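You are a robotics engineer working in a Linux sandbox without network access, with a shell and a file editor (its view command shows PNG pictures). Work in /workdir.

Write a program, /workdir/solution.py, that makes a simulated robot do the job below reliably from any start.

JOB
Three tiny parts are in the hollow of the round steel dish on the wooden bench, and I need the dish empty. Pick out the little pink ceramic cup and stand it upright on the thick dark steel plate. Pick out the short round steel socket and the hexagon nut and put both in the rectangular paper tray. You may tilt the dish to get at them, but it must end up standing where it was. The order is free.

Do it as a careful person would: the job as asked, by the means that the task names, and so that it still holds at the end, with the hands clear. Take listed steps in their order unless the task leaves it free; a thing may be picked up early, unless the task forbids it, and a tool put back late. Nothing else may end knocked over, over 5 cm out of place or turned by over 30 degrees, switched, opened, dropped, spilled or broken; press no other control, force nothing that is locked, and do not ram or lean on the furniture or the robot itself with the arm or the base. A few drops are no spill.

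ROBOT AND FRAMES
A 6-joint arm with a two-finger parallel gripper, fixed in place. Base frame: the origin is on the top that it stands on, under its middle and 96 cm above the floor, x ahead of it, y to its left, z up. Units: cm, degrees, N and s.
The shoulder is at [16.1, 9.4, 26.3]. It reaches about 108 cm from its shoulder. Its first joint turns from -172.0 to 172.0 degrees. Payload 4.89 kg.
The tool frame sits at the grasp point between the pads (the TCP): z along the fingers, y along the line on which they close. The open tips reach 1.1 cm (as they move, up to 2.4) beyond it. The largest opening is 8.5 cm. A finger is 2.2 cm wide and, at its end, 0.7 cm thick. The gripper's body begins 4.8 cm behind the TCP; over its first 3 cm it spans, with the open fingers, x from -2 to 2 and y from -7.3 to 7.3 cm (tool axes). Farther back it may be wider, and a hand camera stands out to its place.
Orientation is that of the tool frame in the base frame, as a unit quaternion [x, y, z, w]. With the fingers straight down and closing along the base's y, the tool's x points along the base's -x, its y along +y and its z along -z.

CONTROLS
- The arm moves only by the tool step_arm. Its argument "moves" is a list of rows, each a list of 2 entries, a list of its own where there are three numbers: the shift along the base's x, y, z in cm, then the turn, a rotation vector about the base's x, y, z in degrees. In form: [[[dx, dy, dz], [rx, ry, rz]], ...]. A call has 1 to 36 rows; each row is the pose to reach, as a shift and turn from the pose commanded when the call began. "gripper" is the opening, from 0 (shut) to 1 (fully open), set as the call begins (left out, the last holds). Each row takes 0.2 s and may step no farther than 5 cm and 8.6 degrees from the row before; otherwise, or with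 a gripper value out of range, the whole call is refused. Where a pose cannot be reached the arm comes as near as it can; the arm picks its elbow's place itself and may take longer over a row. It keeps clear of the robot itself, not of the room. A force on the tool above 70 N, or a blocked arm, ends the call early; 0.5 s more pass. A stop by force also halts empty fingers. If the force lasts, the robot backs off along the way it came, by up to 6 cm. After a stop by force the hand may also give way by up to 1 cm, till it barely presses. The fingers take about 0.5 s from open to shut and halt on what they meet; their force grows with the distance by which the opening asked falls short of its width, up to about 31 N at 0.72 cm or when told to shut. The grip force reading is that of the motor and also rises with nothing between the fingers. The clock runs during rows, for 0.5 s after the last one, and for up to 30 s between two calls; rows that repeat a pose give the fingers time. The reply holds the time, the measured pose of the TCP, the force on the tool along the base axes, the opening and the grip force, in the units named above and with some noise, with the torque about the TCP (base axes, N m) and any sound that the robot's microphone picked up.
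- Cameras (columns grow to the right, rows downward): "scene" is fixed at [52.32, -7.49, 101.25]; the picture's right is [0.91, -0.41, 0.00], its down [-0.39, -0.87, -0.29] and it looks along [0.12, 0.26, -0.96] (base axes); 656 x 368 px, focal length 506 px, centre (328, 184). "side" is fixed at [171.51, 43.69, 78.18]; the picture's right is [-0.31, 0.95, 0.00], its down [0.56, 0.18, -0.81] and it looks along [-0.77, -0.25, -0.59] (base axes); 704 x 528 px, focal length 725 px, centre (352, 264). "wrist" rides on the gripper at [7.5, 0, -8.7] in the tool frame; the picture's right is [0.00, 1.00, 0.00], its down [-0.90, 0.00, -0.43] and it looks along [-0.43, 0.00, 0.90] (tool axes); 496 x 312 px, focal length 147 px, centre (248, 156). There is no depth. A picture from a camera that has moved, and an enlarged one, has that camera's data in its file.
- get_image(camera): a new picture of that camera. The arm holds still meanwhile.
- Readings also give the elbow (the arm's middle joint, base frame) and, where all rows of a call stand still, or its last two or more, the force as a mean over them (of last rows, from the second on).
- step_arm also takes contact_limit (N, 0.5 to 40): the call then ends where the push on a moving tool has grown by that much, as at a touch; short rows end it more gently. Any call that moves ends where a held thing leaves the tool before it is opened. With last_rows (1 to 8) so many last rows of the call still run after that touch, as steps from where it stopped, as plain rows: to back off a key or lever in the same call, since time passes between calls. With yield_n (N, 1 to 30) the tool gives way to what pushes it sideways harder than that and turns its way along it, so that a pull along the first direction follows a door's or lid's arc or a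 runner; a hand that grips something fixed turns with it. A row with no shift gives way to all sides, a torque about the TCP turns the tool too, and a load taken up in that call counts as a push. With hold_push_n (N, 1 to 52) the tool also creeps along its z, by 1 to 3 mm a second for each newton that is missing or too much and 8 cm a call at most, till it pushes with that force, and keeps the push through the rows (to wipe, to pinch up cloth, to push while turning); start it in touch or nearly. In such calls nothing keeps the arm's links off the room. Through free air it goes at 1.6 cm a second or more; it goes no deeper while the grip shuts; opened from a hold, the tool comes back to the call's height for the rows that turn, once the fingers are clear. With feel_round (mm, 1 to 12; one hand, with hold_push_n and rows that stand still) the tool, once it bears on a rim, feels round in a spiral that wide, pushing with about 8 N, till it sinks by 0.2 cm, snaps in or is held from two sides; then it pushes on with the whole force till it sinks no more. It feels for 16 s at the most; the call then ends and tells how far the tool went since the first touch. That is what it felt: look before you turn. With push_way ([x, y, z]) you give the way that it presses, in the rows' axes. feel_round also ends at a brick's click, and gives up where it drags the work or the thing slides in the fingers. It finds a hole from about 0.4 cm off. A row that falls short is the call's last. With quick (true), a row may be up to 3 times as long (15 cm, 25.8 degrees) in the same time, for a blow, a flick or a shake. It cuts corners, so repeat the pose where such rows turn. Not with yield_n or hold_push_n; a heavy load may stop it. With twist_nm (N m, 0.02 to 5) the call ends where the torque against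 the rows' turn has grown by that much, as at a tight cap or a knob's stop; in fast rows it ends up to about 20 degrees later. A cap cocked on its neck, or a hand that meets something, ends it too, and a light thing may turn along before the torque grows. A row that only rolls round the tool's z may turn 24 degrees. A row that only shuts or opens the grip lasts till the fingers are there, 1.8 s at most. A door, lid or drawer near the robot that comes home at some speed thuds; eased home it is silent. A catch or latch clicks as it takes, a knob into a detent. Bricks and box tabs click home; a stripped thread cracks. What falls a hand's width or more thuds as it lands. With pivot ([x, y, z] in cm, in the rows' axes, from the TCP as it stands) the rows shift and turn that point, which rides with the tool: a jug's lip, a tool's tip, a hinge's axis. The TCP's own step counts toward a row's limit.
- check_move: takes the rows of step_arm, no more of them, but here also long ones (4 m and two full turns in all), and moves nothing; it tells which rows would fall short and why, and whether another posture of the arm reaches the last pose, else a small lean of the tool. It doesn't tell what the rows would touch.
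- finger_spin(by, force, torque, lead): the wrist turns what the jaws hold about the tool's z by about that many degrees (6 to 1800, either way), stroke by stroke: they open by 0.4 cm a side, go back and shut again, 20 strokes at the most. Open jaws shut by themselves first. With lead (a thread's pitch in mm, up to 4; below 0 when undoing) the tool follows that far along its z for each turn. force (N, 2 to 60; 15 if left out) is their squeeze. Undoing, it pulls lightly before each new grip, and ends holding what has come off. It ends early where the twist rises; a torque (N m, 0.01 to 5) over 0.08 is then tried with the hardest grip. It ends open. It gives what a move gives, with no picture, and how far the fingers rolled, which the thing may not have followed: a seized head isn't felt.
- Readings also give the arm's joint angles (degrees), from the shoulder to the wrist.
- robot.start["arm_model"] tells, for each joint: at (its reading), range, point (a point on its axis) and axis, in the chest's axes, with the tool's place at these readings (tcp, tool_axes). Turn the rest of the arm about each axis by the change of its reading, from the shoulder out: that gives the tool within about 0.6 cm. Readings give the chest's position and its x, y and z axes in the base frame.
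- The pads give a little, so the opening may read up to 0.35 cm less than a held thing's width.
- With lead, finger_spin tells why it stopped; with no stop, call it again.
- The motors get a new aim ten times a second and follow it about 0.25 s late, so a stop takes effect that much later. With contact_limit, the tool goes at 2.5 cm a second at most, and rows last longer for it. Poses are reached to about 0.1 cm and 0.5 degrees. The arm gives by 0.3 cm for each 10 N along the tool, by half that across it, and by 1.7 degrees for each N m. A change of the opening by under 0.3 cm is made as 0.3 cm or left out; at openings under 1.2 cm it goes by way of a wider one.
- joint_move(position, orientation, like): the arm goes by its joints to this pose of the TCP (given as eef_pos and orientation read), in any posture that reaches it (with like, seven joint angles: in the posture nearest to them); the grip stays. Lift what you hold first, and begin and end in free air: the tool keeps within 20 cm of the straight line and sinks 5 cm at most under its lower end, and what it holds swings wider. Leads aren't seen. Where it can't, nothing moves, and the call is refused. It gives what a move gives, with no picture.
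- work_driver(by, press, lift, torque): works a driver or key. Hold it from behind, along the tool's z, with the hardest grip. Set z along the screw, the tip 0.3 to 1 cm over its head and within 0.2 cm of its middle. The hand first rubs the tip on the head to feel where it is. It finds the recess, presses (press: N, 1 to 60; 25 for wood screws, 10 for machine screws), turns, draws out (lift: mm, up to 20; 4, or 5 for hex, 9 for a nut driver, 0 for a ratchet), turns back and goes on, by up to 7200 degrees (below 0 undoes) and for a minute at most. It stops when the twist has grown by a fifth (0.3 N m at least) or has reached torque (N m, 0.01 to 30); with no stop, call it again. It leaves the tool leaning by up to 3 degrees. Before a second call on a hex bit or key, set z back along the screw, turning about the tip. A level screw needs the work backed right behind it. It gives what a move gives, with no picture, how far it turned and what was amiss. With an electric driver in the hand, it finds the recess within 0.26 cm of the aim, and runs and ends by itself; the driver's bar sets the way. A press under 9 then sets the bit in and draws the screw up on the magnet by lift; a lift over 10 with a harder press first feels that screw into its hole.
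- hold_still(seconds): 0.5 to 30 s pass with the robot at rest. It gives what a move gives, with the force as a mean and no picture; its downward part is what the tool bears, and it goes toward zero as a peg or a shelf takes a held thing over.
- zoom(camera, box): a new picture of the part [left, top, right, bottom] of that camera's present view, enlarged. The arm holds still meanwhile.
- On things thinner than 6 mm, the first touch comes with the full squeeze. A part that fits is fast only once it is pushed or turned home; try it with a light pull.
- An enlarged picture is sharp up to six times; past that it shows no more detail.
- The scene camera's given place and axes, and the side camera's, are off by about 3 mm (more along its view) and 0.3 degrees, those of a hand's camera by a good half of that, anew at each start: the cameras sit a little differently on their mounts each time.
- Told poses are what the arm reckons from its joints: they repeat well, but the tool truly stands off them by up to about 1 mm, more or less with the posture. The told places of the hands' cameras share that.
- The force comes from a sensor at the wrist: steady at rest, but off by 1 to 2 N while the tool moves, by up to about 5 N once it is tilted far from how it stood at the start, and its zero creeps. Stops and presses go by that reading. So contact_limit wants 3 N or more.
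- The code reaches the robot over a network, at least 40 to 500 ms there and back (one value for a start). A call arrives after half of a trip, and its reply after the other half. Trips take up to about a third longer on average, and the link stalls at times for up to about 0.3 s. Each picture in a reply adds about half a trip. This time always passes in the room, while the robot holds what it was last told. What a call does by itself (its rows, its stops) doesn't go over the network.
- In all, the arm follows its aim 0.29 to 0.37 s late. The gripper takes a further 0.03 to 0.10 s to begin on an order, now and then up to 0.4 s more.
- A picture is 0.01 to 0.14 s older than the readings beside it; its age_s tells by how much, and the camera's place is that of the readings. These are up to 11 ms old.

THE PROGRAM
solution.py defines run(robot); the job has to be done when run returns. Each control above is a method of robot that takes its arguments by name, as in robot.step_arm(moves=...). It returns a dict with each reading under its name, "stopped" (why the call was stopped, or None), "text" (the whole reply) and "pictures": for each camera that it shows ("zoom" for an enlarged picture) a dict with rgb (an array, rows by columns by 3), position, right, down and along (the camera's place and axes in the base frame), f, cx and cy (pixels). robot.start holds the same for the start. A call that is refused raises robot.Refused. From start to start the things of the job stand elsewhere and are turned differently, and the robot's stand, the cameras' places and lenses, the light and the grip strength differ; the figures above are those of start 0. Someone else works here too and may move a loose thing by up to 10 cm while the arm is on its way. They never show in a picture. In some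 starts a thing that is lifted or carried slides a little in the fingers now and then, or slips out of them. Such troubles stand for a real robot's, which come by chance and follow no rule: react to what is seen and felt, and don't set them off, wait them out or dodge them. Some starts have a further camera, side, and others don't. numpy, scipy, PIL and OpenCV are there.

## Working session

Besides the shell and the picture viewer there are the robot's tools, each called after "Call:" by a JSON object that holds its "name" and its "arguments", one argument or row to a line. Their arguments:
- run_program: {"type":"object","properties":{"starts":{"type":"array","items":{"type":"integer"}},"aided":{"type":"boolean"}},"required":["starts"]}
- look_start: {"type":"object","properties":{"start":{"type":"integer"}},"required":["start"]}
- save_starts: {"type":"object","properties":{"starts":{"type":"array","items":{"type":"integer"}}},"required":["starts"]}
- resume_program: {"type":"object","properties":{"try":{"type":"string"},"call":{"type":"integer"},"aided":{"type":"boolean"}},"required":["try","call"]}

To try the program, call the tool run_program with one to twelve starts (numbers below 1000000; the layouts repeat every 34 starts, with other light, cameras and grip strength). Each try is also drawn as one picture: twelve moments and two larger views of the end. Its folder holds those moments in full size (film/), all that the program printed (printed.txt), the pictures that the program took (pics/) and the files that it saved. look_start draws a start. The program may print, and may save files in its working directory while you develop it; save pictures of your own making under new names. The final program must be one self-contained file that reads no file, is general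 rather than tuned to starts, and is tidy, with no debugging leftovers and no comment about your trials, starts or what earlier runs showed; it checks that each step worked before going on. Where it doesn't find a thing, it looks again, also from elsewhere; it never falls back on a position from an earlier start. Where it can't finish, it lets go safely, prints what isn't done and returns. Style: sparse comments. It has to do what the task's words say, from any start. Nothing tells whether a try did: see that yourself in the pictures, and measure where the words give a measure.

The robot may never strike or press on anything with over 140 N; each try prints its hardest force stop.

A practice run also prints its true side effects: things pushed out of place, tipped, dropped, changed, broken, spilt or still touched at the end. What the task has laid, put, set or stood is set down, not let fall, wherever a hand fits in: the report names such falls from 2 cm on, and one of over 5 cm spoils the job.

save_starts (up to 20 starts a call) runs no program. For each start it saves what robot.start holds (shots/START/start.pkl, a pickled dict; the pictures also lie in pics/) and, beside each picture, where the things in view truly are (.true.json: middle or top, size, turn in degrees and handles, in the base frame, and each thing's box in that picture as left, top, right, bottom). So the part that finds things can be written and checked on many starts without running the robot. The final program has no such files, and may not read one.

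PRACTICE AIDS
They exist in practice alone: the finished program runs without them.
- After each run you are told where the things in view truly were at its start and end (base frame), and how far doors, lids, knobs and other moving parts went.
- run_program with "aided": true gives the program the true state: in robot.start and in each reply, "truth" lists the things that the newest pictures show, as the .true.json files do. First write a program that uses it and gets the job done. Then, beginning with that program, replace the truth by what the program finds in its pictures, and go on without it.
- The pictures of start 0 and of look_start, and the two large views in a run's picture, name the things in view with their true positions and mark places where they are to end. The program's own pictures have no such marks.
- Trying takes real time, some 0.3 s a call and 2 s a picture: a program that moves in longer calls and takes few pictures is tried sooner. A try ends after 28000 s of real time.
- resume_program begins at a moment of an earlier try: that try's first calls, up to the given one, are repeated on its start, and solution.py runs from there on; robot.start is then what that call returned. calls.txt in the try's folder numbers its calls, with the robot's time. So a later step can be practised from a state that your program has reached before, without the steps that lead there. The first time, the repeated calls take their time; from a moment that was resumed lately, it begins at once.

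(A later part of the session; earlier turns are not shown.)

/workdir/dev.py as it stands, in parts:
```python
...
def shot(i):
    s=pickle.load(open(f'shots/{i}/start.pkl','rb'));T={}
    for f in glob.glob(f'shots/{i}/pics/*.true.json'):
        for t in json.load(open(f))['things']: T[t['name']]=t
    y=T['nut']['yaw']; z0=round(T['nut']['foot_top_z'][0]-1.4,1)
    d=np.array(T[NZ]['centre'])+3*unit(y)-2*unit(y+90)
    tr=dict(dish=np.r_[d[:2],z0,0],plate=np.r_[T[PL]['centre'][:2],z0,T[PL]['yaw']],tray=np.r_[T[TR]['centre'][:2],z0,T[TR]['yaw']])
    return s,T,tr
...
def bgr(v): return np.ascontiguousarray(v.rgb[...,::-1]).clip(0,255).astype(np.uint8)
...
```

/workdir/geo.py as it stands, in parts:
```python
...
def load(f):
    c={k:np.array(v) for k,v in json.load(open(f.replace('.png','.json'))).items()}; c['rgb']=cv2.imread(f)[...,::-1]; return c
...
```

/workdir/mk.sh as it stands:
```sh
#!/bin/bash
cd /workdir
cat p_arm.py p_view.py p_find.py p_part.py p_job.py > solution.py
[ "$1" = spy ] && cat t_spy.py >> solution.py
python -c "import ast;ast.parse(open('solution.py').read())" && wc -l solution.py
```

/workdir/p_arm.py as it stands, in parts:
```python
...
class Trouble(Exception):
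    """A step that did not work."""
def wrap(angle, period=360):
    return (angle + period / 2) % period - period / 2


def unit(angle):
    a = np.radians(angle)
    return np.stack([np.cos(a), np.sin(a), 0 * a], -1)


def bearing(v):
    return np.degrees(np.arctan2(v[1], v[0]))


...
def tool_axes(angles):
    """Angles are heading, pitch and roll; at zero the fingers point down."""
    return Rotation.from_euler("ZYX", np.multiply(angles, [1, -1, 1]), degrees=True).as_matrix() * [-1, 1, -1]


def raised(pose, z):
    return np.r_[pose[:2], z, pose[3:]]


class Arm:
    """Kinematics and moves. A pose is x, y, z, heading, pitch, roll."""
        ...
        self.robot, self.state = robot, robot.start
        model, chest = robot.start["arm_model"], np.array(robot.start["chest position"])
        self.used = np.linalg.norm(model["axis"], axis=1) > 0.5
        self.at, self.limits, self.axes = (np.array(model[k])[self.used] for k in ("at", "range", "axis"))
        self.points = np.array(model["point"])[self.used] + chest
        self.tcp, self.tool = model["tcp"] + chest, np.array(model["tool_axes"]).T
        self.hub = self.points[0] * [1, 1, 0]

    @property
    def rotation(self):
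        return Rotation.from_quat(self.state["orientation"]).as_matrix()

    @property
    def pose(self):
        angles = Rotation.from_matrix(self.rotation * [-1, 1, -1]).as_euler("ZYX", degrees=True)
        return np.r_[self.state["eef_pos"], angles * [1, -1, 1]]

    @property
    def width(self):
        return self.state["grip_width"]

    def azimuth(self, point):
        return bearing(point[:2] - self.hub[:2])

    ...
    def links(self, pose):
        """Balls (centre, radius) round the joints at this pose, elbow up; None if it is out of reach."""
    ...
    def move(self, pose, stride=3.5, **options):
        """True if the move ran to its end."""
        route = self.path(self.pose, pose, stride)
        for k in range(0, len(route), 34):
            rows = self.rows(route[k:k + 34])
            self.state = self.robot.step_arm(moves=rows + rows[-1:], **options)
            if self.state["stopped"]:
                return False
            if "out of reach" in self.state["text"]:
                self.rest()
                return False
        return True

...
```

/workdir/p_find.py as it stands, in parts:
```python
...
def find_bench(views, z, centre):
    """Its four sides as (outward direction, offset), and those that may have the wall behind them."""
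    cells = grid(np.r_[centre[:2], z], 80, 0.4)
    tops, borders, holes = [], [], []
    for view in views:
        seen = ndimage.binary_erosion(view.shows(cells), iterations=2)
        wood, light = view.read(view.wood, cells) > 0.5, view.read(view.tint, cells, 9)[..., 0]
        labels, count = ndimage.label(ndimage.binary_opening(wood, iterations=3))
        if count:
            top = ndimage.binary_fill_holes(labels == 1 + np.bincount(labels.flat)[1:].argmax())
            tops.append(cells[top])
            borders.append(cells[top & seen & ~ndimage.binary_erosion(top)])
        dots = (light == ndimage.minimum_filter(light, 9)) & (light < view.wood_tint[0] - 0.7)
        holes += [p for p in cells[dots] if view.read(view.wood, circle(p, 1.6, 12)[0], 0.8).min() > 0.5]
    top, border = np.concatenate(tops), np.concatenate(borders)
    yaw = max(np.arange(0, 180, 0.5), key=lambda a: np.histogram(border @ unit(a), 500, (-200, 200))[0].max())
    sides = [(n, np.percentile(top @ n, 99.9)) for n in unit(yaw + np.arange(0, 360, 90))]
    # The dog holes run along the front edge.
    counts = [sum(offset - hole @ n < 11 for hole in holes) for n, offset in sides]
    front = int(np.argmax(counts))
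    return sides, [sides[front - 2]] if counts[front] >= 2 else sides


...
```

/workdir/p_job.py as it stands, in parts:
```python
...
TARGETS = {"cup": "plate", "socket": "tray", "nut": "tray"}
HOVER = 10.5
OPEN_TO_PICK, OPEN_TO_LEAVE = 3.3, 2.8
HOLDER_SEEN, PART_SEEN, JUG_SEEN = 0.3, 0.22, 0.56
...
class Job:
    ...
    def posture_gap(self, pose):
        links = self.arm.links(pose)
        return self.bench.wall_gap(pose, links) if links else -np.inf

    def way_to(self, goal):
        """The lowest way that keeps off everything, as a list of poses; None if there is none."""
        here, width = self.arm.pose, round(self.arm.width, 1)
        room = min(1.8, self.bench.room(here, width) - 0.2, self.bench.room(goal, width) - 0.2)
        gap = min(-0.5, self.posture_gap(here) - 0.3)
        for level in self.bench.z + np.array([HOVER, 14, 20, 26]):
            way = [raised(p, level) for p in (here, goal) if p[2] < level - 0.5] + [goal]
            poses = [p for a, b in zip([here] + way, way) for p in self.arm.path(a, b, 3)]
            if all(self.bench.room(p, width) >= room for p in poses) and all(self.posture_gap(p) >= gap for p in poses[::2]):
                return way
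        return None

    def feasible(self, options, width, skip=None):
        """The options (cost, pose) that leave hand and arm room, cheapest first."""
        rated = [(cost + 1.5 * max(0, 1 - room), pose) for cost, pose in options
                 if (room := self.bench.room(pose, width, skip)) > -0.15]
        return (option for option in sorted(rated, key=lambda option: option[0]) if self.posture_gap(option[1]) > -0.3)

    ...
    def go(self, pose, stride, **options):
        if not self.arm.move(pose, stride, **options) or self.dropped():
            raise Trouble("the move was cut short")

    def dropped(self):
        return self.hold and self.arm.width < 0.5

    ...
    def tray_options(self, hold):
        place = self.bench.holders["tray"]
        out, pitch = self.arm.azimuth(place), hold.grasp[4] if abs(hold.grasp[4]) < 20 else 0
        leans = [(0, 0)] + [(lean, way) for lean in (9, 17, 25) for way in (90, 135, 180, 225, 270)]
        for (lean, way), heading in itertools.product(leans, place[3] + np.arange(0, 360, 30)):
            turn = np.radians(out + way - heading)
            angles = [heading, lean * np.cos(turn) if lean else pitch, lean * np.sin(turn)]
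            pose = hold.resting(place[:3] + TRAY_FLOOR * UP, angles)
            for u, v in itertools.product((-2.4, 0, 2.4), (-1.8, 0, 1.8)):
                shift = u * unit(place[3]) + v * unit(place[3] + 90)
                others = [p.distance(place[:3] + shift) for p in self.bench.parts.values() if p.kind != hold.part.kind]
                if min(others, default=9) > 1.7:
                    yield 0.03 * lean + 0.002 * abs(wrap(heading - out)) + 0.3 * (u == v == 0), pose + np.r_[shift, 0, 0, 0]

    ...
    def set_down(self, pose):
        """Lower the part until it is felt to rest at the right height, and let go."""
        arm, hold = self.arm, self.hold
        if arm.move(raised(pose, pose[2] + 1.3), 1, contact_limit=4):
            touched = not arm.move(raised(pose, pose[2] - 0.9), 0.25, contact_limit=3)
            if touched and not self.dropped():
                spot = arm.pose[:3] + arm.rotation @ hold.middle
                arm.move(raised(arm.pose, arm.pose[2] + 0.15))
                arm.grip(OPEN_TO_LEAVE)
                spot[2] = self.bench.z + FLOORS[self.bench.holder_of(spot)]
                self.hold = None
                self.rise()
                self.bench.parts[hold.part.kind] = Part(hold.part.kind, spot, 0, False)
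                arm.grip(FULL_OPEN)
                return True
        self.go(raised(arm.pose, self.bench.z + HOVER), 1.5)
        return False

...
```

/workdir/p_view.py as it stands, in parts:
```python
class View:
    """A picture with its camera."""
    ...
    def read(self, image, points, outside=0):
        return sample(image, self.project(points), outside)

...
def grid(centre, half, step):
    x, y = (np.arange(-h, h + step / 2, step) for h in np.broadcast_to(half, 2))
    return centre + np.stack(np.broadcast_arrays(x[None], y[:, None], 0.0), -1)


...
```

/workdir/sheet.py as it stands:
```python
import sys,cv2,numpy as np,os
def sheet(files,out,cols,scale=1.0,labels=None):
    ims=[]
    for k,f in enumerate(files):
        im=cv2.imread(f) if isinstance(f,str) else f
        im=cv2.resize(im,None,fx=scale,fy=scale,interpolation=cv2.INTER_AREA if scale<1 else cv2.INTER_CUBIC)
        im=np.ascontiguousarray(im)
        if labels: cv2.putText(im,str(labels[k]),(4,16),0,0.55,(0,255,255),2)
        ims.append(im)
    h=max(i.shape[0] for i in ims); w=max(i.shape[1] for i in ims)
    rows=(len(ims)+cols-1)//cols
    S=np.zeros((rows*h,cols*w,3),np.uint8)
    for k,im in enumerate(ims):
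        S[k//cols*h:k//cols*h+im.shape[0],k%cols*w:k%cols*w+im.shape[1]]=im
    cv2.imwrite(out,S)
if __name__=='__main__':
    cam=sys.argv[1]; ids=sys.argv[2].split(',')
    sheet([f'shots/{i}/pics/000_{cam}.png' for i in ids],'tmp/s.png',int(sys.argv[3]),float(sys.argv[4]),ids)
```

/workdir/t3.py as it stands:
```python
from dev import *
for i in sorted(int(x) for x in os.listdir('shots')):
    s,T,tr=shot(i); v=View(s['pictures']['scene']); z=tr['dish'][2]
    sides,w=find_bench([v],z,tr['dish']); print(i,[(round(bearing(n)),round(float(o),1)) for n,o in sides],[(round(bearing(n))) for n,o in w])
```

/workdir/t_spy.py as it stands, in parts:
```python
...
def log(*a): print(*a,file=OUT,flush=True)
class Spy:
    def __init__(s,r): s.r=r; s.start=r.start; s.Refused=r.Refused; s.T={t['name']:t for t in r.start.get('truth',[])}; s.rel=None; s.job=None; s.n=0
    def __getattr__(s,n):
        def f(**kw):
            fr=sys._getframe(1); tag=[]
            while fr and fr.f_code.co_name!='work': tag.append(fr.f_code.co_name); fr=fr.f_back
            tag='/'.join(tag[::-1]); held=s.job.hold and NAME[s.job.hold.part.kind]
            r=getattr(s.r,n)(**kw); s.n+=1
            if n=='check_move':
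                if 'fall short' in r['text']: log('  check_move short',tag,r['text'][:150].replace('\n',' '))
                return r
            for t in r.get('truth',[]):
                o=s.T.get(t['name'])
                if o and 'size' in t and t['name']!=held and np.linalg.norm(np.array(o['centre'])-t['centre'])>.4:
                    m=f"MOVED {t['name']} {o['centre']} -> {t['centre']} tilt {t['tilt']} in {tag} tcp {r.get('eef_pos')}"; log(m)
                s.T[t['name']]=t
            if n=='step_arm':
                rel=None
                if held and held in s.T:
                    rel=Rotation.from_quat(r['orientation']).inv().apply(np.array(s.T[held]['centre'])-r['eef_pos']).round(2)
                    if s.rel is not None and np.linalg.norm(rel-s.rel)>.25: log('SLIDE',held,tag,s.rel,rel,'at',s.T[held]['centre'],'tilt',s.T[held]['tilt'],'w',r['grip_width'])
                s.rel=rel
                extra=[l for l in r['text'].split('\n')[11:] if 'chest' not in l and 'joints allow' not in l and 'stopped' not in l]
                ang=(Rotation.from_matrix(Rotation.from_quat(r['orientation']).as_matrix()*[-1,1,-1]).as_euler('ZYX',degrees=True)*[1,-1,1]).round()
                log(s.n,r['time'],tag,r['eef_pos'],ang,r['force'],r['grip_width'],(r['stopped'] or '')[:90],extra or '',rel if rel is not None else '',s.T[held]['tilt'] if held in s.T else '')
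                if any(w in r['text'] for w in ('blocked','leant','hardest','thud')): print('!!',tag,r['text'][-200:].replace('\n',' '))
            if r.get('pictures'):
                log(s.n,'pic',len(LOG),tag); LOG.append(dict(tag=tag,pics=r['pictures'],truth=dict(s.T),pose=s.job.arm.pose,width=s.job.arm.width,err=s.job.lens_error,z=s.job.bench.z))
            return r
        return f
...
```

```bash
cd /workdir && cut -c1-330 runs/008_start3/trace.txt | grep -v "pic \|> best" | sed -n 1,200p | cut -c1-260 | head -150
```

```text
   > find_bench  [[[[0.0, 1.0, 0.0], 33.38], [[-1.0, 0.0, 0.0], -41.0], [[-0.0, -1.0, 0.0], 24.22], [[1.0, -0.0, 0.0], 139.8]], [[[-0.0, -1.0, 0.0], 24.22]]] 0.1s
   > find_jug  [0.93, [111.8, -2.62, -6.03]] 0.2s
1 2.0 survey/grip/rest [49.23, -12.22, 27.87] [ 0. -0.  0.] [0.0, 0.0, 0.0] 8.53    
3 6.2 survey/look/g/approach/go/move [78.98, -2.1, 19.22] [ 1. -0.  0.] [-0.3, -0.1, 0.3] 8.53    
   > approach  [79.01, -2.13, 19.27, 1.47, 0.0, 0.0] 0.1s
   > lens_error  [0.67, [0.17, -0.29, 0.34]] 0.0s
6 8.1 survey/look/g/approach/go/move [79.02, -2.12, 14.33] [ 1. -0. -0.] [0.0, 0.1, 0.8] 8.53    
   > approach  [79.01, -2.13, 14.27, 1.47, 0.0, 0.0] 0.0s
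9 10.4 survey/look/g/approach/go/move [78.81, 5.88, 14.3] [1. 0. 0.] [0.0, -0.1, 0.4] 8.53    
   > approach  [78.8, 5.87, 14.27, 1.47, 0.0, 0.0] 0.1s
   > find_bench  [[[[0.0, 1.0, 0.0], 36.94], [[-1.0, 0.0, 0.0], -40.59], [[-0.0, -1.0, 0.0], 25.06], [[1.0, -0.0, 0.0], 146.19]], [[[-0.0, -1.0, 0.0], 25.06]]] 0.1s
   > find_jug  [0.89, [112.19, -2.66, -7.9]] 0.2s
12 15.9 survey/look/g/approach/go/move [98.7, 6.87, 20.81] [ 7. 10. -0.] [-0.2, 0.1, -0.2] 8.53    
   > approach  [98.67, 6.94, 20.83, 6.75, 10.0, 0.0] 0.1s
   > track ['plate'] 0.87 0.3s
   > find_bench  [[[[-0.01, 1.0, 0.0], 36.15], [[-1.0, -0.01, 0.0], -40.68], [[0.01, -1.0, 0.0], 25.95], [[1.0, 0.01, 0.0], 154.85]], [[[0.01, -1.0, 0.0], 25.95]]] 0.2s
   > find_jug  [0.89, [112.19, -2.66, -7.9]] 0.4s
15 20.2 locate/g/inspect/look/g/approach/go/move [78.34, 5.78, 6.4] [ 1. -0.  0.] [-0.2, 0.1, 0.2] 8.53    
   > approach  [78.38, 5.83, 6.4, 1.45, 0.0, 0.0] 0.1s
   > track ['dish'] 0.05 0.1s
18 22.6 locate/g/inspect/look/g/approach/go/move [78.57, -2.11, 6.39] [ 1. -0.  0.] [0.0, 0.0, 0.3] 8.53    
   > approach  [78.59, -2.12, 6.4, 1.48, 0.0, 0.0] 0.1s
   > track ['dish'] 0.15 0.1s
   > track ['dish'] 0.07 0.1s
   > candidates ['cup'] ['cup(0.41 [71.98  3.67 -6.5 ] y0 U)', 'cup(0.00 [72.19  5.43 -6.5 ] y0 U)', 'cup(0.06 [72.01  4.48 -6.5 ] y95 L)', 'cup(0.06 [72.05  2.85 -6.5 ] y270 L)'] 1.9s
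   > candidates ['socket'] ['socket(0.30 [77.92  1.75 -6.5 ] y29 U)', 'socket(0.13 [72.    3.72 -6.5 ] y32 U)', 'socket(0.20 [76.67  1.8  -6.5 ] y111 L)', 'socket(0.18 [72.53  3.52 -6.5 ] y-1 L)'] 1.3s
   > candidates ['nut'] ['nut(0.41 [73.   -1.24 -6.5 ] y29 U)', 'nut(0.13 [72.04  3.65 -6.5 ] y7 U)', 'nut(0.20 [71.02  4.79 -6.5 ] y161 L)', 'nut(0.23 [69.71 -1.41 -6.5 ] y32 L)'] 1.0s
   > inspect ['dish'] {'cup': 'cup(0.41 [71.98  3.67 -6.5 ] y0 U)', 'nut': 'nut(0.41 [73.   -1.24 -6.5 ] y29 U)', 'socket': 'socket(0.30 [77.92  1.75 -6.5 ] y29 U)'} 5.1s
20 28.7 pick/grip/rest [78.57, -2.08, 6.38] [ 1. -0.  0.] [-0.1, -0.1, 0.3] 3.25    
22 32.9 pick/g/approach/go/move [71.88, 3.76, 2.65] [-20.  10.  -0.] [0.6, -0.2, 0.4] 3.25    
   > approach ['cup'] [71.84, 3.72, -3.19, 340.0, 10.0, 0.0] 2.0s
23 34.0 pick/go/move [71.88, 3.68, 2.88] [-20.  10.   0.] [0.1, 0.0, 0.2] 3.25    
   > fit_part  cup(0.51 [71.87  3.82 -6.5 ] y0 U) 0.0s
25 37.6 pick/go/move [71.67, 3.9, -3.2] [-20.  10.   0.] [0.5, 0.1, 0.4] 3.25    
   > fit_part  cup(0.40 [71.72  3.87 -6.5 ] y0 U) 0.1s
27 39.3 pick/grip/rest [71.66, 3.91, -3.21] [-20.  10.  -0.] [0.4, 0.1, 0.4] 1.8    
28 41.2 pick/go/move [71.74, 3.89, 2.59] [-20.  10.   0.] [0.5, -0.1, 0.0] 1.8   [-0.18  0.04  1.14] 1
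30 45.7 put/g/approach/go/move [100.23, 13.74, 2.57] [ 8. 10. -0.] [0.2, 0.3, 0.1] 1.8   [-0.18  0.01  1.12] 0
   > approach  [100.21, 13.75, -3.41, 8.3, 10.05, 0.0] 0.1s
   > track ['plate'] 0.08 0.6s
32 49.3 put/set_down/move [100.17, 13.71, -2.02] [ 9. 10. -0.] [0.3, 0.1, 0.4] 1.8   [-0.14  0.04  1.12] 0
33 51.9 put/set_down/move [100.23, 13.71, -3.39] [ 8. 10. -0.] [0.1, 0.2, 0.8] 1.8 stopped in row 10: the force on the tool changed by as much as was asked; the commanded po  [-0.2   0.04  1.06] 0
34 53.0 put/set_down/move [100.25, 13.7, -3.31] [ 8. 10. -0.] [0.1, -0.2, 0.1] 1.8   [-0.18  0.05  1.04] 0
35 54.5 put/set_down/grip/rest [100.21, 13.81, -3.2] [ 8. 10. -0.] [-0.1, -0.2, 0.2] 2.75   [-0.17 -0.06  1.25] 0
36 56.4 put/set_down/rise/move [100.25, 13.74, 2.52] [ 8. 10. -0.] [0.1, -0.1, 0.3] 2.75    
37 57.9 put/set_down/grip/rest [100.24, 13.75, 2.52] [ 8. 10. -0.] [0.2, 0.1, 0.2] 8.53    
39 60.7 g/inspect/look/g/approach/go/move [103.03, 16.04, 9.53] [ 7. 20.  0.] [0.0, -0.3, 0.2] 8.53    
   > approach  [103.05, 16.02, 9.49, 7.04, 20.0, 0.0] 0.5s
   > track ['plate'] 0.09 0.5s
42 63.9 g/inspect/look/g/approach/go/move [104.08, 8.06, 9.46] [ 7. 20.  0.] [0.1, 0.0, 0.3] 8.53    
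   > approach  [104.11, 8.1, 9.49, 7.05, 20.0, 0.0] 0.3s
   > track ['plate'] 0.22 0.3s
   > track ['plate'] 0.21 0.4s
   > candidates ['cup'] ['cup(0.56 [100.61  13.73  -6.7 ] y0 U)', 'cup(0.10 [99.76 13.35 -6.7 ] y0 U)', 'cup(0.11 [100.79  14.01  -6.7 ] y229 L)', 'cup(0.09 [99.84 13.24 -6.7 ] y219 L)'] 2.2s
   > inspect ['plate'] {'cup': 'cup(0.56 [100.61  13.73  -6.7 ] y0 U)'} 5.2s
45 70.9 locate/g/inspect/look/g/approach/go/move [78.36, 5.8, 6.41] [1. 0. 0.] [0.3, -0.1, 0.5] 8.53    
   > approach  [78.36, 5.79, 6.4, 1.42, 0.0, 0.0] 0.2s
   > track ['dish'] 0.1 0.1s
48 73.4 locate/g/inspect/look/g/approach/go/move [78.56, -2.08, 6.42] [2. 0. 0.] [-0.2, -0.1, 0.2] 8.53    
   > approach  [78.59, -2.1, 6.4, 1.5, 0.0, 0.0] 0.1s
   > track ['dish'] 0.14 0.1s
   > track ['dish'] 0.07 0.1s
   > candidates ['socket'] ['socket(0.32 [77.93  1.78 -6.5 ] y26 U)', 'socket(0.15 [72.97 -1.19 -6.5 ] y49 U)', 'socket(0.19 [76.66  1.86 -6.5 ] y108 L)', 'socket(0.13 [73.53 -1.3  -6.5 ] y-12 L)'] 1.1s
   > candidates ['nut'] ['nut(0.44 [73.   -1.21 -6.5 ] y30 U)', 'nut(0.15 [77.32  1.64 -6.5 ] y45 U)', 'nut(0.27 [69.5  -1.03 -6.5 ] y28 L)', 'nut(0.22 [71.86 -3.28 -6.5 ] y60 L)'] 0.9s
   > inspect ['dish'] {'nut': 'nut(0.44 [73.   -1.21 -6.5 ] y30 U)', 'socket': 'socket(0.32 [77.93  1.78 -6.5 ] y26 U)'} 3.4s
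50 77.3 pick/grip/rest [78.55, -2.07, 6.41] [2. 0. 0.] [0.0, 0.3, 0.6] 3.28    
MOVED socket [78.0, 1.8, -5.2] -> [72.8, 2.4, -5.2] tilt 0 in pick/g/approach/go/move tcp [77.94, 1.77, 2.61]
52 79.1 pick/g/approach/go/move [77.94, 1.77, 2.61] [ 6. -0. -0.] [-0.2, -0.2, 0.5] 3.28    
   > approach ['socket'] [77.93, 1.78, -3.66, 366.04, 0.0, 0.0] 0.3s
53 80.9 pick/go/move [77.97, 1.72, 0.52] [6. 0. 0.] [0.0, 0.2, 0.9] 3.28    
   > fit_part  socket(0.08 [78.09  2.83 -6.5 ] y-6 U) 0.1s
55 82.3 let_go/rest [77.97, 1.73, 0.53] [6. 0. 0.] [-0.1, 0.3, 1.0] 3.28    
56 83.7 let_go/rise/move [77.95, 1.76, 2.6] [6. 0. 0.] [-0.1, 0.2, 0.4] 3.28    
57 85.2 let_go/grip/rest [77.95, 1.76, 2.58] [6. 0. 0.] [-0.2, 0.3, 0.5] 8.53    
59 87.5 locate/g/inspect/look/g/approach/go/move [78.62, -2.18, 6.39] [2. 0. 0.] [0.2, 0.4, 0.3] 8.53    
   > approach  [78.56, -2.17, 6.4, 1.45, 0.0, 0.0] 0.3s
   > track ['dish'] 0.07 0.1s
62 90.3 locate/g/inspect/look/g/approach/go/move [78.26, 5.75, 6.39] [ 1. -0. -0.] [-0.2, -0.3, 0.4] 8.53    
   > approach  [78.33, 5.76, 6.4, 1.4, 0.0, 0.0] 0.3s
   > track ['dish'] 0.12 0.1s
   > track ['dish'] 0.06 0.1s
   > candidates ['socket'] ['socket(0.34 [72.8   2.37 -6.5 ] y28 U)', 'socket(0.14 [72.89 -1.16 -6.5 ] y47 U)', 'socket(0.19 [73.1   2.29 -6.5 ] y19 L)', 'socket(0.15 [73.28 -1.24 -6.5 ] y6 L)'] 1.1s
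   > candidates ['nut'] ['nut(0.27 [72.84  2.34 -6.5 ] y24 U)', 'nut(0.43 [73.   -1.21 -6.5 ] y29 U)', 'nut(0.26 [69.76 -1.47 -6.5 ] y33 L)', 'nut(0.21 [73.65  3.32 -6.5 ] y40 L)'] 0.9s
   > inspect ['dish'] {'nut': 'nut(0.43 [73.   -1.21 -6.5 ] y29 U)', 'socket': 'socket(0.34 [72.8   2.37 -6.5 ] y28 U)'} 4.0s
64 94.2 pick/grip/rest [78.26, 5.74, 6.39] [ 1. -0. -0.] [-0.3, 0.0, 0.4] 3.28    
66 98.0 pick/g/approach/go/move [72.82, 2.37, 2.61] [-62.  -0.   0.] [-0.4, -0.1, 0.7] 3.28    
   > approach ['socket'] [72.8, 2.37, -3.66, 298.08, 0.0, 0.0] 0.3s
67 99.8 pick/go/move [72.84, 2.48, 0.55] [-62.   0.  -1.] [-0.3, -0.3, 0.6] 3.28    
   > fit_part  socket(0.41 [72.75  2.59 -6.5 ] y30 U) 0.1s
69 102.7 pick/go/move [72.67, 2.57, -3.63] [-62.  -0.   0.] [0.1, 0.5, 0.8] 3.28    
   > fit_part  socket(0.38 [72.72  2.61 -6.5 ] y30 U) 0.1s
71 104.5 pick/grip/rest [72.67, 2.57, -3.63] [-62.  -0.   0.] [-0.1, 0.3, 1.0] 1.68    
72 106.7 pick/go/move [72.78, 2.55, 2.57] [-62.  -0.   0.] [-0.2, 0.3, 0.0] 1.68   [-0.14 -0.06  1.57] 0
74 110.4 put/g/approach/go/move [56.6, -10.0, 2.6] [-107.   -0.    0.] [0.0, 0.3, 0.3] 1.68   [-0.22 -0.04  1.5 ] 0
   > approach  [56.58, -10.04, -4.63, 252.46, -0.06, 0.0] 0.5s
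   > track ['tray'] 0.83 0.2s
  check_move short put/g/approach/can_pass would fall short: row 33, 34 (row 33: joint 6 at its end (1 is at the shoulder); short by 0.1 cm and 81.0 degrees; another posture of the arm reaches 
78 112.8 put/g/approach/go/move [56.06, -9.42, 2.58] [-107.    0.    0.] [0.1, 0.4, 0.3] 1.68   [-0.19 -0.01  1.58] 0
   > approach  [56.05, -9.41, -4.63, 252.89, -0.06, 0.0] 0.4s
   > track ['tray'] 0.05 0.3s
80 116.5 put/set_down/move [56.0, -9.46, -3.35] [-107.    0.    0.] [0.0, 0.1, 0.1] 1.68   [-0.16 -0.06  1.55] 0
81 118.9 put/set_down/move [56.05, -9.43, -4.63] [-107.   -0.   -1.] [0.0, 0.3, 1.2] 1.68 stopped in row 9: the force on the tool changed by as much as was asked; the commanded pos  [-0.19  0.02  1.57] 1
82 120.1 put/set_down/move [56.02, -9.42, -4.55] [-107.   -0.   -1.] [-0.2, 0.3, 0.2] 1.68   [-0.19  0.05  1.55] 1
83 121.4 put/set_down/grip/rest [56.03, -9.45, -4.46] [-107.   -0.   -1.] [-0.2, 0.3, 0.3] 2.75   [-0.19 -0.06  1.74] 0
84 123.5 put/set_down/rise/move [56.09, -9.44, 2.57] [-107.   -0.   -1.] [-0.2, 0.2, 0.2] 2.75    
85 125.1 put/set_down/grip/rest [56.09, -9.44, 2.56] [-107.   -0.   -1.] [-0.1, 0.1, 0.3] 8.53    
87 130.2 g/inspect/look/g/approach/go/move [59.87, -7.95, 6.42] [-13.  -0.   0.] [-0.2, 0.1, 0.4] 8.53    
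   > approach  [59.85, -7.97, 6.4, -12.63, 0.0, 0.0] 0.2s
   > track ['tray'] 0.23 0.4s
90 133.1 g/inspect/look/g/approach/go/move [58.85, -18.02, 8.01] [-13.  10. -12.] [0.7, 0.5, 0.5] 8.53    
   > approach  [58.92, -18.05, 8.02, -12.87, 10.0, -12.0] 0.1s
   > track ['tray'] 0.26 0.2s
   > track ['tray'] 0.01 0.2s
   > candidates ['socket'] ['socket(0.41 [55.91 -9.61 -7.5 ] y-18 U)', 'socket(0.12 [51.98 -7.6  -7.5 ] y22 U)', 'socket(0.18 [56.35 -9.24 -7.5 ] y88 L)', 'socket(0.18 [58.45 -9.87 -7.5 ] y166 L)'] 0.6s
   > inspect ['tray'] {'socket': 'socket(0.41 [55.91 -9.61 -7.5 ] y-18 U)'} 2.4s
93 137.8 locate/g/inspect/look/g/approach/go/move [78.51, -2.15, 6.37] [ 2. -0.  0.] [-0.3, -0.3, 0.3] 8.53    
   > approach  [78.55, -2.17, 6.4, 1.44, 0.0, 0.0] 0.2s
   > track ['dish'] 0.07 0.1s
96 140.5 locate/g/inspect/look/g/approach/go/move [78.41, 5.72, 6.48] [ 1. -0. -0.] [0.0, 0.0, 0.4] 8.53    
   > approach  [78.34, 5.75, 6.4, 1.39, 0.0, 0.0] 0.2s
   > track ['dish'] 0.16 0.1s
   > track ['dish'] 0.09 0.1s
   > candidates ['nut'] ['nut(0.40 [73.  -1.2 -6.5] y29 U)', 'nut(0.10 [74.94 -0.23 -6.5 ] y19 U)', 'nut(0.23 [70.34 -2.1  -6.5 ] y46 L)', 'nut(0.24 [70.45 -2.22 -6.5 ] y48 L)'] 0.6s
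   > inspect ['dish'] {'nut': 'nut(0.40 [73.  -1.2 -6.5] y29 U)'} 2.0s
98 143.1 pick/grip/rest [78.4, 5.7, 6.47] [ 1. -0. -0.] [-0.2, 0.1, 0.2] 3.31    
100 146.6 pick/g/approach/go/move [73.05, -1.17, 2.58] [59.  0.  0.] [0.1, 0.1, 0.5] 3.31    
   > approach ['nut'] [73.0, -1.2, -3.9, 58.89, 0.0, 0.0] 0.2s
101 149.2 pick/go/move [72.99, -1.29, -1.73] [59.  0.  0.] [-0.4, 0.0, 1.0] 3.31    
   > fit_part  nut(0.29 [72.99 -1.3  -6.5 ] y69 U) 0.1s
103 151.3 pick/go/move [72.96, -1.28, -3.93] [59. -0. -0.] [-0.3, 0.2, 0.9] 3.31    
   > fit_part  nut(0.28 [72.96 -1.34 -6.5 ] y56 U) 0.1s
105 153.0 pick/grip/rest [72.96, -1.28, -3.91] [59. -0. -0.] [-0.2, 0.2, 1.0] 1.65    
106 155.2 pick/go/move [73.0, -1.28, 2.55] [59.  0.  0.] [0.2, 0.3, 0.3] 1.65   [-0.06  0.04  2.25] 1
108 159.2 put/g/approach/go/move [54.88, -13.17, 2.63] [72. -1.  0.] [0.0, 0.7, 0.1] 1.65   [-0.1  -0.    2.33] 0
   > approach  [54.87, -13.21, -4.91, 432.77, -0.37, 0.0] 0.5s
   > track ['tray'] 0.12 0.3s
110 163.1 put/set_down/move [54.88, -13.09, -3.58] [73.  0. -0.] [-0.1, 0.4, 0.4] 1.65  ['hardest press of base, trunk or arm so far: 42 N'] [-0.09  0.01  2.32] 0
111 165.0 put/set_down/move [54.95, -13.05, -4.24] [73. -0. -0.] [-0.2, 0.2, 0.6] 1.65 stopped in row 7: the arm was blocked (forearm on something outside); the commanded pose i ['hardest press of base, trunk or arm so far: 66 N', 'stops so far: 1'] [-0.08 -0.
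112 166.2 put/set_down/move [54.86, -13.05, -4.12] [73. -0.  0.] [0.0, 0.0, 0.7] 1.65  ['hardest press of base, trunk or arm so far: 66 N', 'stops so far: 1'] [-0.07 -0.03  2.28] 0
SLIDE nut put/set_down/grip/rest [-0.07 -0.03  2.28] [-0.07 -0.03  3.07] at [54.9, -13.0, -7.2] tilt 0 w 2.84
113 167.7 put/set_down/grip/rest [54.86, -13.05, -4.13] [73. -0.  0.] [0.2, 0.3, 0.7] 2.84  ['hardest press of base, trunk or arm so far: 66 N', 'stops so far: 1'] [-0.07 -0.03  3.07] 0
114 169.8 put/set_down/rise/move [54.87, -13.0, 2.58] [73. -0.  0.] [-0.1, 0.5, 0.3] 2.84  ['hardest press of base, trunk or arm so far: 66 N', 'stops so far: 1']  
115 171.3 put/set_down/grip/rest [54.86, -13.0, 2.57] [73. -0.  0.] [0.1, 0.3, 0.4] 8.47  ['hardest press of base, trunk or arm so far: 66 N', 'stops so far: 1']  
117 176.1 g/inspect/look/g/approach/go/move [59.81, -8.59, 6.43] [-13.  -0.  -0.] [-0.2, -0.1, 0.4] 8.47  ['hardest press of base, trunk or arm so far: 66 N', 'stops so far: 1']  
   > approach  [59.8, -8.55, 6.4, -13.24, 0.0, 0.0] 0.2s
   > track ['tray'] 0.32 0.2s
120 178.8 g/inspect/look/g/approach/go/move [58.96, -18.07, 8.04] [-13.  10. -12.] [0.5, 0.4, 0.4] 8.47  ['hardest press of base, trunk or arm so far: 66 N', 'stops so far: 1']  
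   > approach  [58.91, -18.08, 8.02, -12.9, 10.0, -12.0] 0.1s
   > track ['tray'] 0.23 0.2s
   > track ['tray'] 0.02 0.2s
```

```bash
cd /workdir && cat > t10.py <<'EOF'
from dev import *
s,T,tr=shot(3)
class R: start=s
a=Arm(R)
for p in ([54.88,-13.17,2.63,72,-1,0],[54.88,-13.09,-3.58,73,0,0],[54.95,-13.05,-4.24,73,0,0],[54.86,-13.05,-4.13,73,0,0],[58.96,-18.07,8.04,-13,10,-12]):
    print(p,[(c.round(1).tolist(),round(c[1]-r,1)) for c,r in a.links(np.array(p,float))][2:4])
for i in (3,5):
    print(i); os.system(f"grep -n -i 'blocked\\|hardest' runs/007_start{i}/trace.txt | head -4 | cut -c1-260; grep '^pose' runs/007_start{i}/trace.txt")
L=pickle.load(open('runs/008_start3/log.pkl','rb'))
ims=[]
for k,e in enumerate(L):
    v=View(list(e['pics'].values())[0])
    if k in (0,3):
        v.eye+=tool_axes(e['pose'][3:])@L[-1]['err']
        print(k,e['tag'],[(round(bearing(n),1),round(o,1)) for n,o in find_bench([v],-8,tr['dish'])[0]])
        cells=grid(np.array([80,0,-8.]),(50,45),.2); ims.append(v.read(bgr(v),cells)[::-1])
v=View(s['pictures']['scene']); ims.append(v.read(bgr(v),cells)[::-1])
for im in ims: im[int((45+24)/.2)::10,::4][:1]=(0,0,255)
sheet(ims,'tmp/s.png',3,1.2)
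EOF
python t10.py; ls runs/008_start3/film
```

```text
36:69.5 to afterA_socket [56.86, -12.74, 4.59] [0.2, 0.4, 0.6] 8.53 0.0 stopped in row 12: the arm was blocked (forearm on something outside); the commanded pose is now the measured one ['hardest press of base, trunk or arm so far: 61 N', 'stops so far: 1'] No
37:72.0 to afterB_socket [59.62, -9.23, 5.35] [-0.2, -0.2, 0.3] 8.53 0.0 None ['hardest press of base, trunk or arm so far: 61 N', 'stops so far: 1'] None None
38:75.0 to dishA [78.65, -2.07, 5.34] [-0.1, 0.1, 0.4] 8.53 0.1 None ['hardest press of base, trunk or arm so far: 61 N', 'stops so far: 1'] None None
39:76.9 to dishB [78.33, 5.88, 5.24] [-0.2, -0.4, 0.5] 8.53 0.0 None ['hardest press of base, trunk or arm so far: 61 N', 'stops so far: 1'] None None
pose [ 71.9   3.8  -3.3 -26.7   5.    0. ] -0.74 0
pose [98.2 13.  -3.5  8.   5.   0. ] 0.18 9
pose [78.   1.8 -3.6  1.4  0.   0. ] -0.9 0
pose [55.  -9.5 -4.6 73.   0.   0. ] -0.73 0
pose [73.  -1.2 -4.  59.   0.   0. ] -0.78 0
pose [78.1  1.8 -4.   1.4  0.   0. ] -0.9 0
pose [ 54.  -12.7  -4.9  72.    0.    0. ] -0.73 0
30:73.6 carry [69.6, -11.12, 2.45] [0.7, -0.4, -0.5] 1.79 40.0 None ['hardest press of base, trunk or arm so far: 42 N'] [-0.05 -0.04  1.65] 1
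31:76.4 lower [69.79, -10.98, 2.29] [0.5, -0.5, -0.4] 1.79 39.7 stopped in row 3: the arm was blocked (forearm on something outside); the commanded pose is now the measured one ['hardest press of base, trunk or arm so far: 65 N', 'stops so far: 1'] [-0.02 -0. 
32:82.7 touch [69.86, -11.03, -3.36] [0.4, -0.4, 0.1] 1.79 39.9 stopped in row 27: the arm was blocked (forearm on something outside); the commanded pose is now the measured one ['hardest press of base, trunk or arm so far: 70 N', 'stops so far: 2'] [-0.06 -0.
33:84.8 open [69.87, -11.01, -3.4] [0.6, -0.6, 0.9] 2.81 0.0 None ['the forearm leant on something, up to 13 N', 'hardest press of base, trunk or arm so far: 70 N', 'stops so far: 2'] [-0.06 -0.06  2.8 ] 0
pose [ 76.8  15.8  -3.3 -17.5  10.    0. ] -0.64 0
pose [96.2 30.  -3.5 18.4 10.   0. ] 0.18 8
pose [83.  13.7 -3.6 10.1  0.   0. ] -0.9 0
pose [ 69.6 -11.6  -4.6 320.    0.   -0. ] -0.84 0
pose [78.  10.7 -4.  58.5  0.   0. ] -0.8 0
pose [ 67.   -9.4  -5.  320.    0.   -0. ] -0.84 0
[54.88, -13.17, 2.63, 72, -1, 0] [([38.6, -21.2, 26.8], np.float64(-25.7)), ([46.3, -7.8, 26.8], np.float64(-14.3))]
[54.88, -13.09, -3.58, 73, 0, 0] [([38.4, -21.4, 20.6], np.float64(-25.9)), ([46.2, -8.0, 20.6], np.float64(-14.5))]
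[54.95, -13.05, -4.24, 73, 0, 0] [([38.5, -21.4, 20.0], np.float64(-25.9)), ([46.3, -8.0, 20.0], np.float64(-14.5))]
[54.86, -13.05, -4.13, 73, 0, 0] [([38.4, -21.4, 20.1], np.float64(-25.9)), ([46.2, -8.0, 20.1], np.float64(-14.5))]
[58.96, -18.07, 8.04, -13, 10, -12] [([40.1, -21.1, 29.1], np.float64(-25.6)), ([47.5, -7.5, 29.1], np.float64(-14.0))]
3
5
0 survey/look/picture [(np.float64(90.0), np.float64(37.0)), (np.float64(180.0), np.float64(-57.0)), (np.float64(-90.0), np.float64(24.2)), (np.float64(-0.0), np.float64(147.0))]
3 survey/look/picture [(np.float64(90.0), np.float64(37.4)), (np.float64(180.0), np.float64(-79.8)), (np.float64(-90.0), np.float64(24.2)), (np.float64(-0.0), np.float64(155.0))]
00_0s.png
01_20s.png
02_34s.png
03_52s.png
04_64s.png
05_82s.png
06_94s.png
07_113s.png
08_126s.png
09_149s.png
10_168s.png
11_187s.png
```

View /workdir/tmp/s.png

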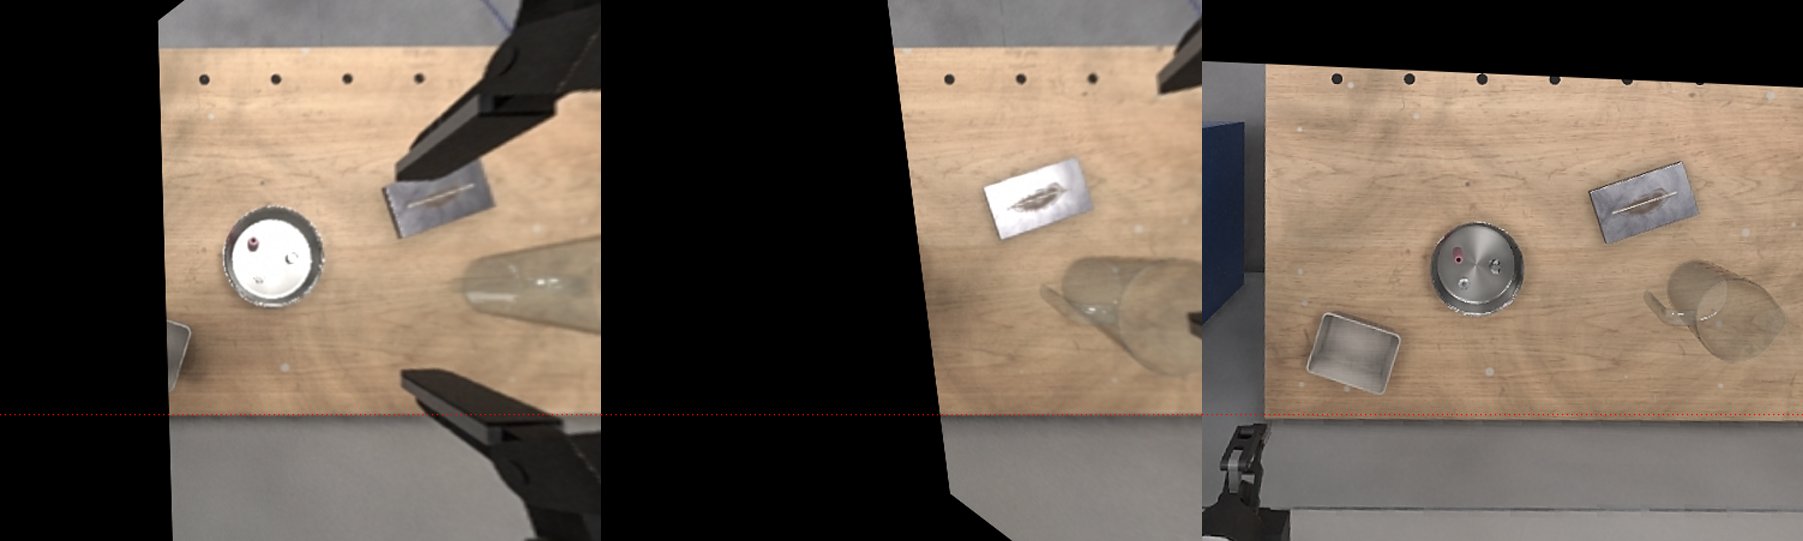

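View /workdir/runs/008_start3/film.png

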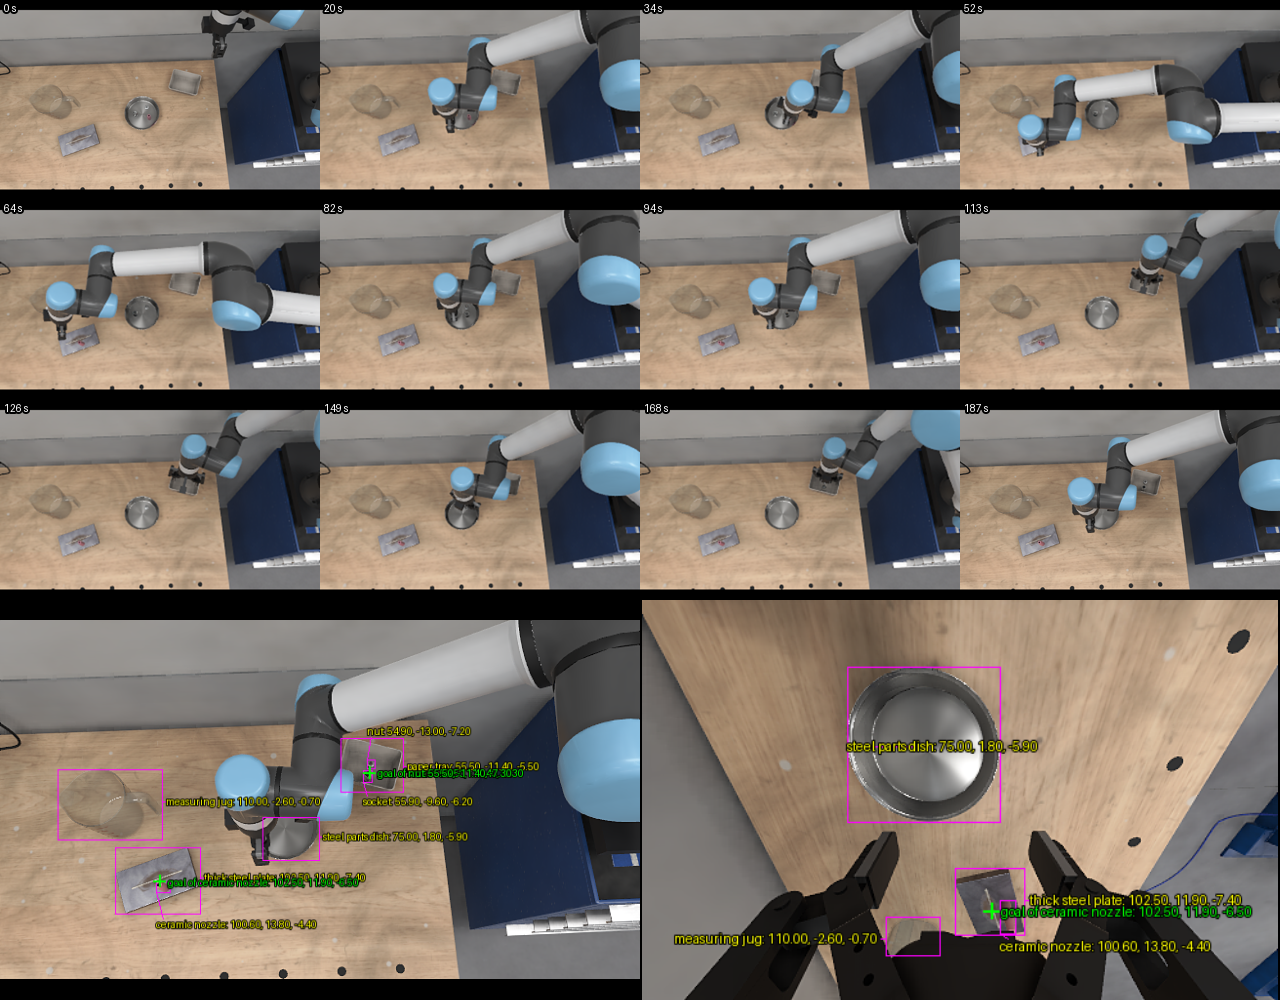

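```bash
cd /workdir && python - <<'EOF'
s=open('p_find.py').read()
s=s.replace('''    yaw = max(np.arange(0, 180, 0.5), key=lambda a: np.histogram(border @ unit(a), 500, (-200, 200))[0].max())
    sides = [(n, np.percentile(top @ n, 99.9)) for n in unit(yaw + np.arange(0, 360, 90))]
''','''    yaw = max(np.arange(0, 180, 0.25), key=lambda a: (np.histogram(border @ unit(a), 500, (-200, 200))[0] ** 2).sum())
    sides = []
    for n in unit(yaw + np.arange(0, 360, 90)):
        outermost, edge = np.percentile(top @ n, 99.9), border @ n
        edge = edge[abs(edge - outermost) < 2.5]
        sides.append((n, np.percentile(edge, 35) if len(edge) > 40 else outermost))
''')
open('p_find.py','w').write(s)
s=open('p_arm.py').read()
s=s.replace("range(0, len(route), 34)","range(0, len(route), 28)").replace("route[k:k + 34]","route[k:k + 28]")
s=s.replace('''    def azimuth(self''','''    @property
    def blocked(self):
        return "blocked" in self.state["text"] or "leant on" in self.state["text"]

    def azimuth(self''')
open('p_arm.py','w').write(s)
s=open('p_job.py').read()
s=s.replace("gap = min(-0.5, self.posture_gap(here) - 0.3)","gap = min(WALL_GAP - 0.4, self.posture_gap(here) - 0.3)").replace("self.posture_gap(option[1]) > -0.3","self.posture_gap(option[1]) > WALL_GAP")
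s=s.replace("HOVER = 10.5\n","HOVER, WALL_GAP = 10.5, 0.8\n")
s=s.replace("0.002 * abs(wrap(heading - out)) + 0.3 * (u == v == 0)","0.002 * abs(wrap(heading - out)) + 0.001 * abs(wrap(heading - now)) + 0.3 * (u == v == 0)")
s=s.replace("        leans = [(0, 0)]","        now = self.arm.pose[3]\n        leans = [(0, 0)]")
s=s.replace('''        if not self.arm.move(pose, stride, **options) or self.dropped():
            raise Trouble("the move was cut short")
''','''        if not self.reach(pose, stride, **options):
            raise Trouble("the move was cut short")

    def reach(self, pose, stride, **options):
        """False if the hand met something on the way."""
        arrived = self.arm.move(pose, stride, **options)
        if self.arm.blocked:
            self.bench.walls = [(n, offset - 2) for n, offset in self.bench.walls]
            raise Trouble("the arm met something")
        if self.dropped():
            raise Trouble("it slipped from the fingers")
        return arrived
''')
s=s.replace('''        if arm.move(raised(pose, pose[2] + 1.3), 1, contact_limit=4):
            touched = not arm.move(raised(pose, pose[2] - 0.9), 0.25, contact_limit=3)
            if touched and not self.dropped():''','''        if self.reach(raised(pose, pose[2] + 1.3), 1, contact_limit=4):
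            if not self.reach(raised(pose, pose[2] - 0.9), 0.25, contact_limit=3):''')
open('p_job.py','w').write(s)
s=open('t_spy.py').read()
s=s.replace("if any(w in r['text'] for w in ('blocked','leant','hardest','thud')): print('!!',tag,r['text'][-200:].replace('\\n',' '))","if any(w in r['text'] for w in ('blocked','leant','thud')): print('!!',tag,r['stopped'],extra)")
s=s.replace("log(m)","log(m); print(m[:120])").replace("log('SLIDE'","both('SLIDE'").replace("class Spy:","def both(*a): log(*a); print(*a)\nclass Spy:")
s=s.replace("and np.linalg.norm(rel-s.rel)>.25","and np.linalg.norm(rel-s.rel)>.35")
open('t_spy.py','w').write(s)
EOF
./mk.sh spy; python t3.py | cut -c1-100 | head -40 | awk '{print $1,$NF,$7,$6}' | tr '\n' ';'
```

```text
981 solution.py
0 [-90] 24.4), (-90,;1 [-90] 23.4), (-90,;2 [-90] 28.5), (-90,;3 [-90] 24.5), (-90,;4 [-90] 34.1), (-90,;5 [-90] 24.5), (-90,;6 [-90] 34.8), (-90,;7 [-90] 23.6), (-90,;8 [-90] 23.8), (-90,;9 [-90] 34.0), (-90,;10 [-136] 23.4), (-136,;11 [-90] 24.0), (-90,;12 [-136] 23.6), (-136,;13 [-90] 24.8), (-90,;14 [180] 24.9), (180,;15 [-90] 25.0), (-90,;16 [-90] 24.8), (-90,;17 [-90] 29.3), (-90,;18 [90] 32.2), (-90,;19 [-90] 23.6), (-90,;20 [-90] 24.8), (-90,;21 [-90] 23.6), (-90,;22 [-90] 23.7), (-90,;23 [-135] 23.4), (-135,;24 [-90] 24.4), (-90,;25 [-90] 28.6), (-90,;26 [-89] 24.0), (-89,;28 [-90] 23.5), (-90,;29 [-135] 23.9), (-135,;30 [180] 36.8), (0,;31 [-90] 24.4), (-90,;32 [-90] 24.5), (-90,;34 [-90] 22.0), (-90,;35 [-90] 23.5), (-90,;36 [-90] 29.3), (-90,;37 [-90] 24.2), (-90,;38 [-90] 33.7), (-90,;39 [-90] 24.7), (-90,;
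```

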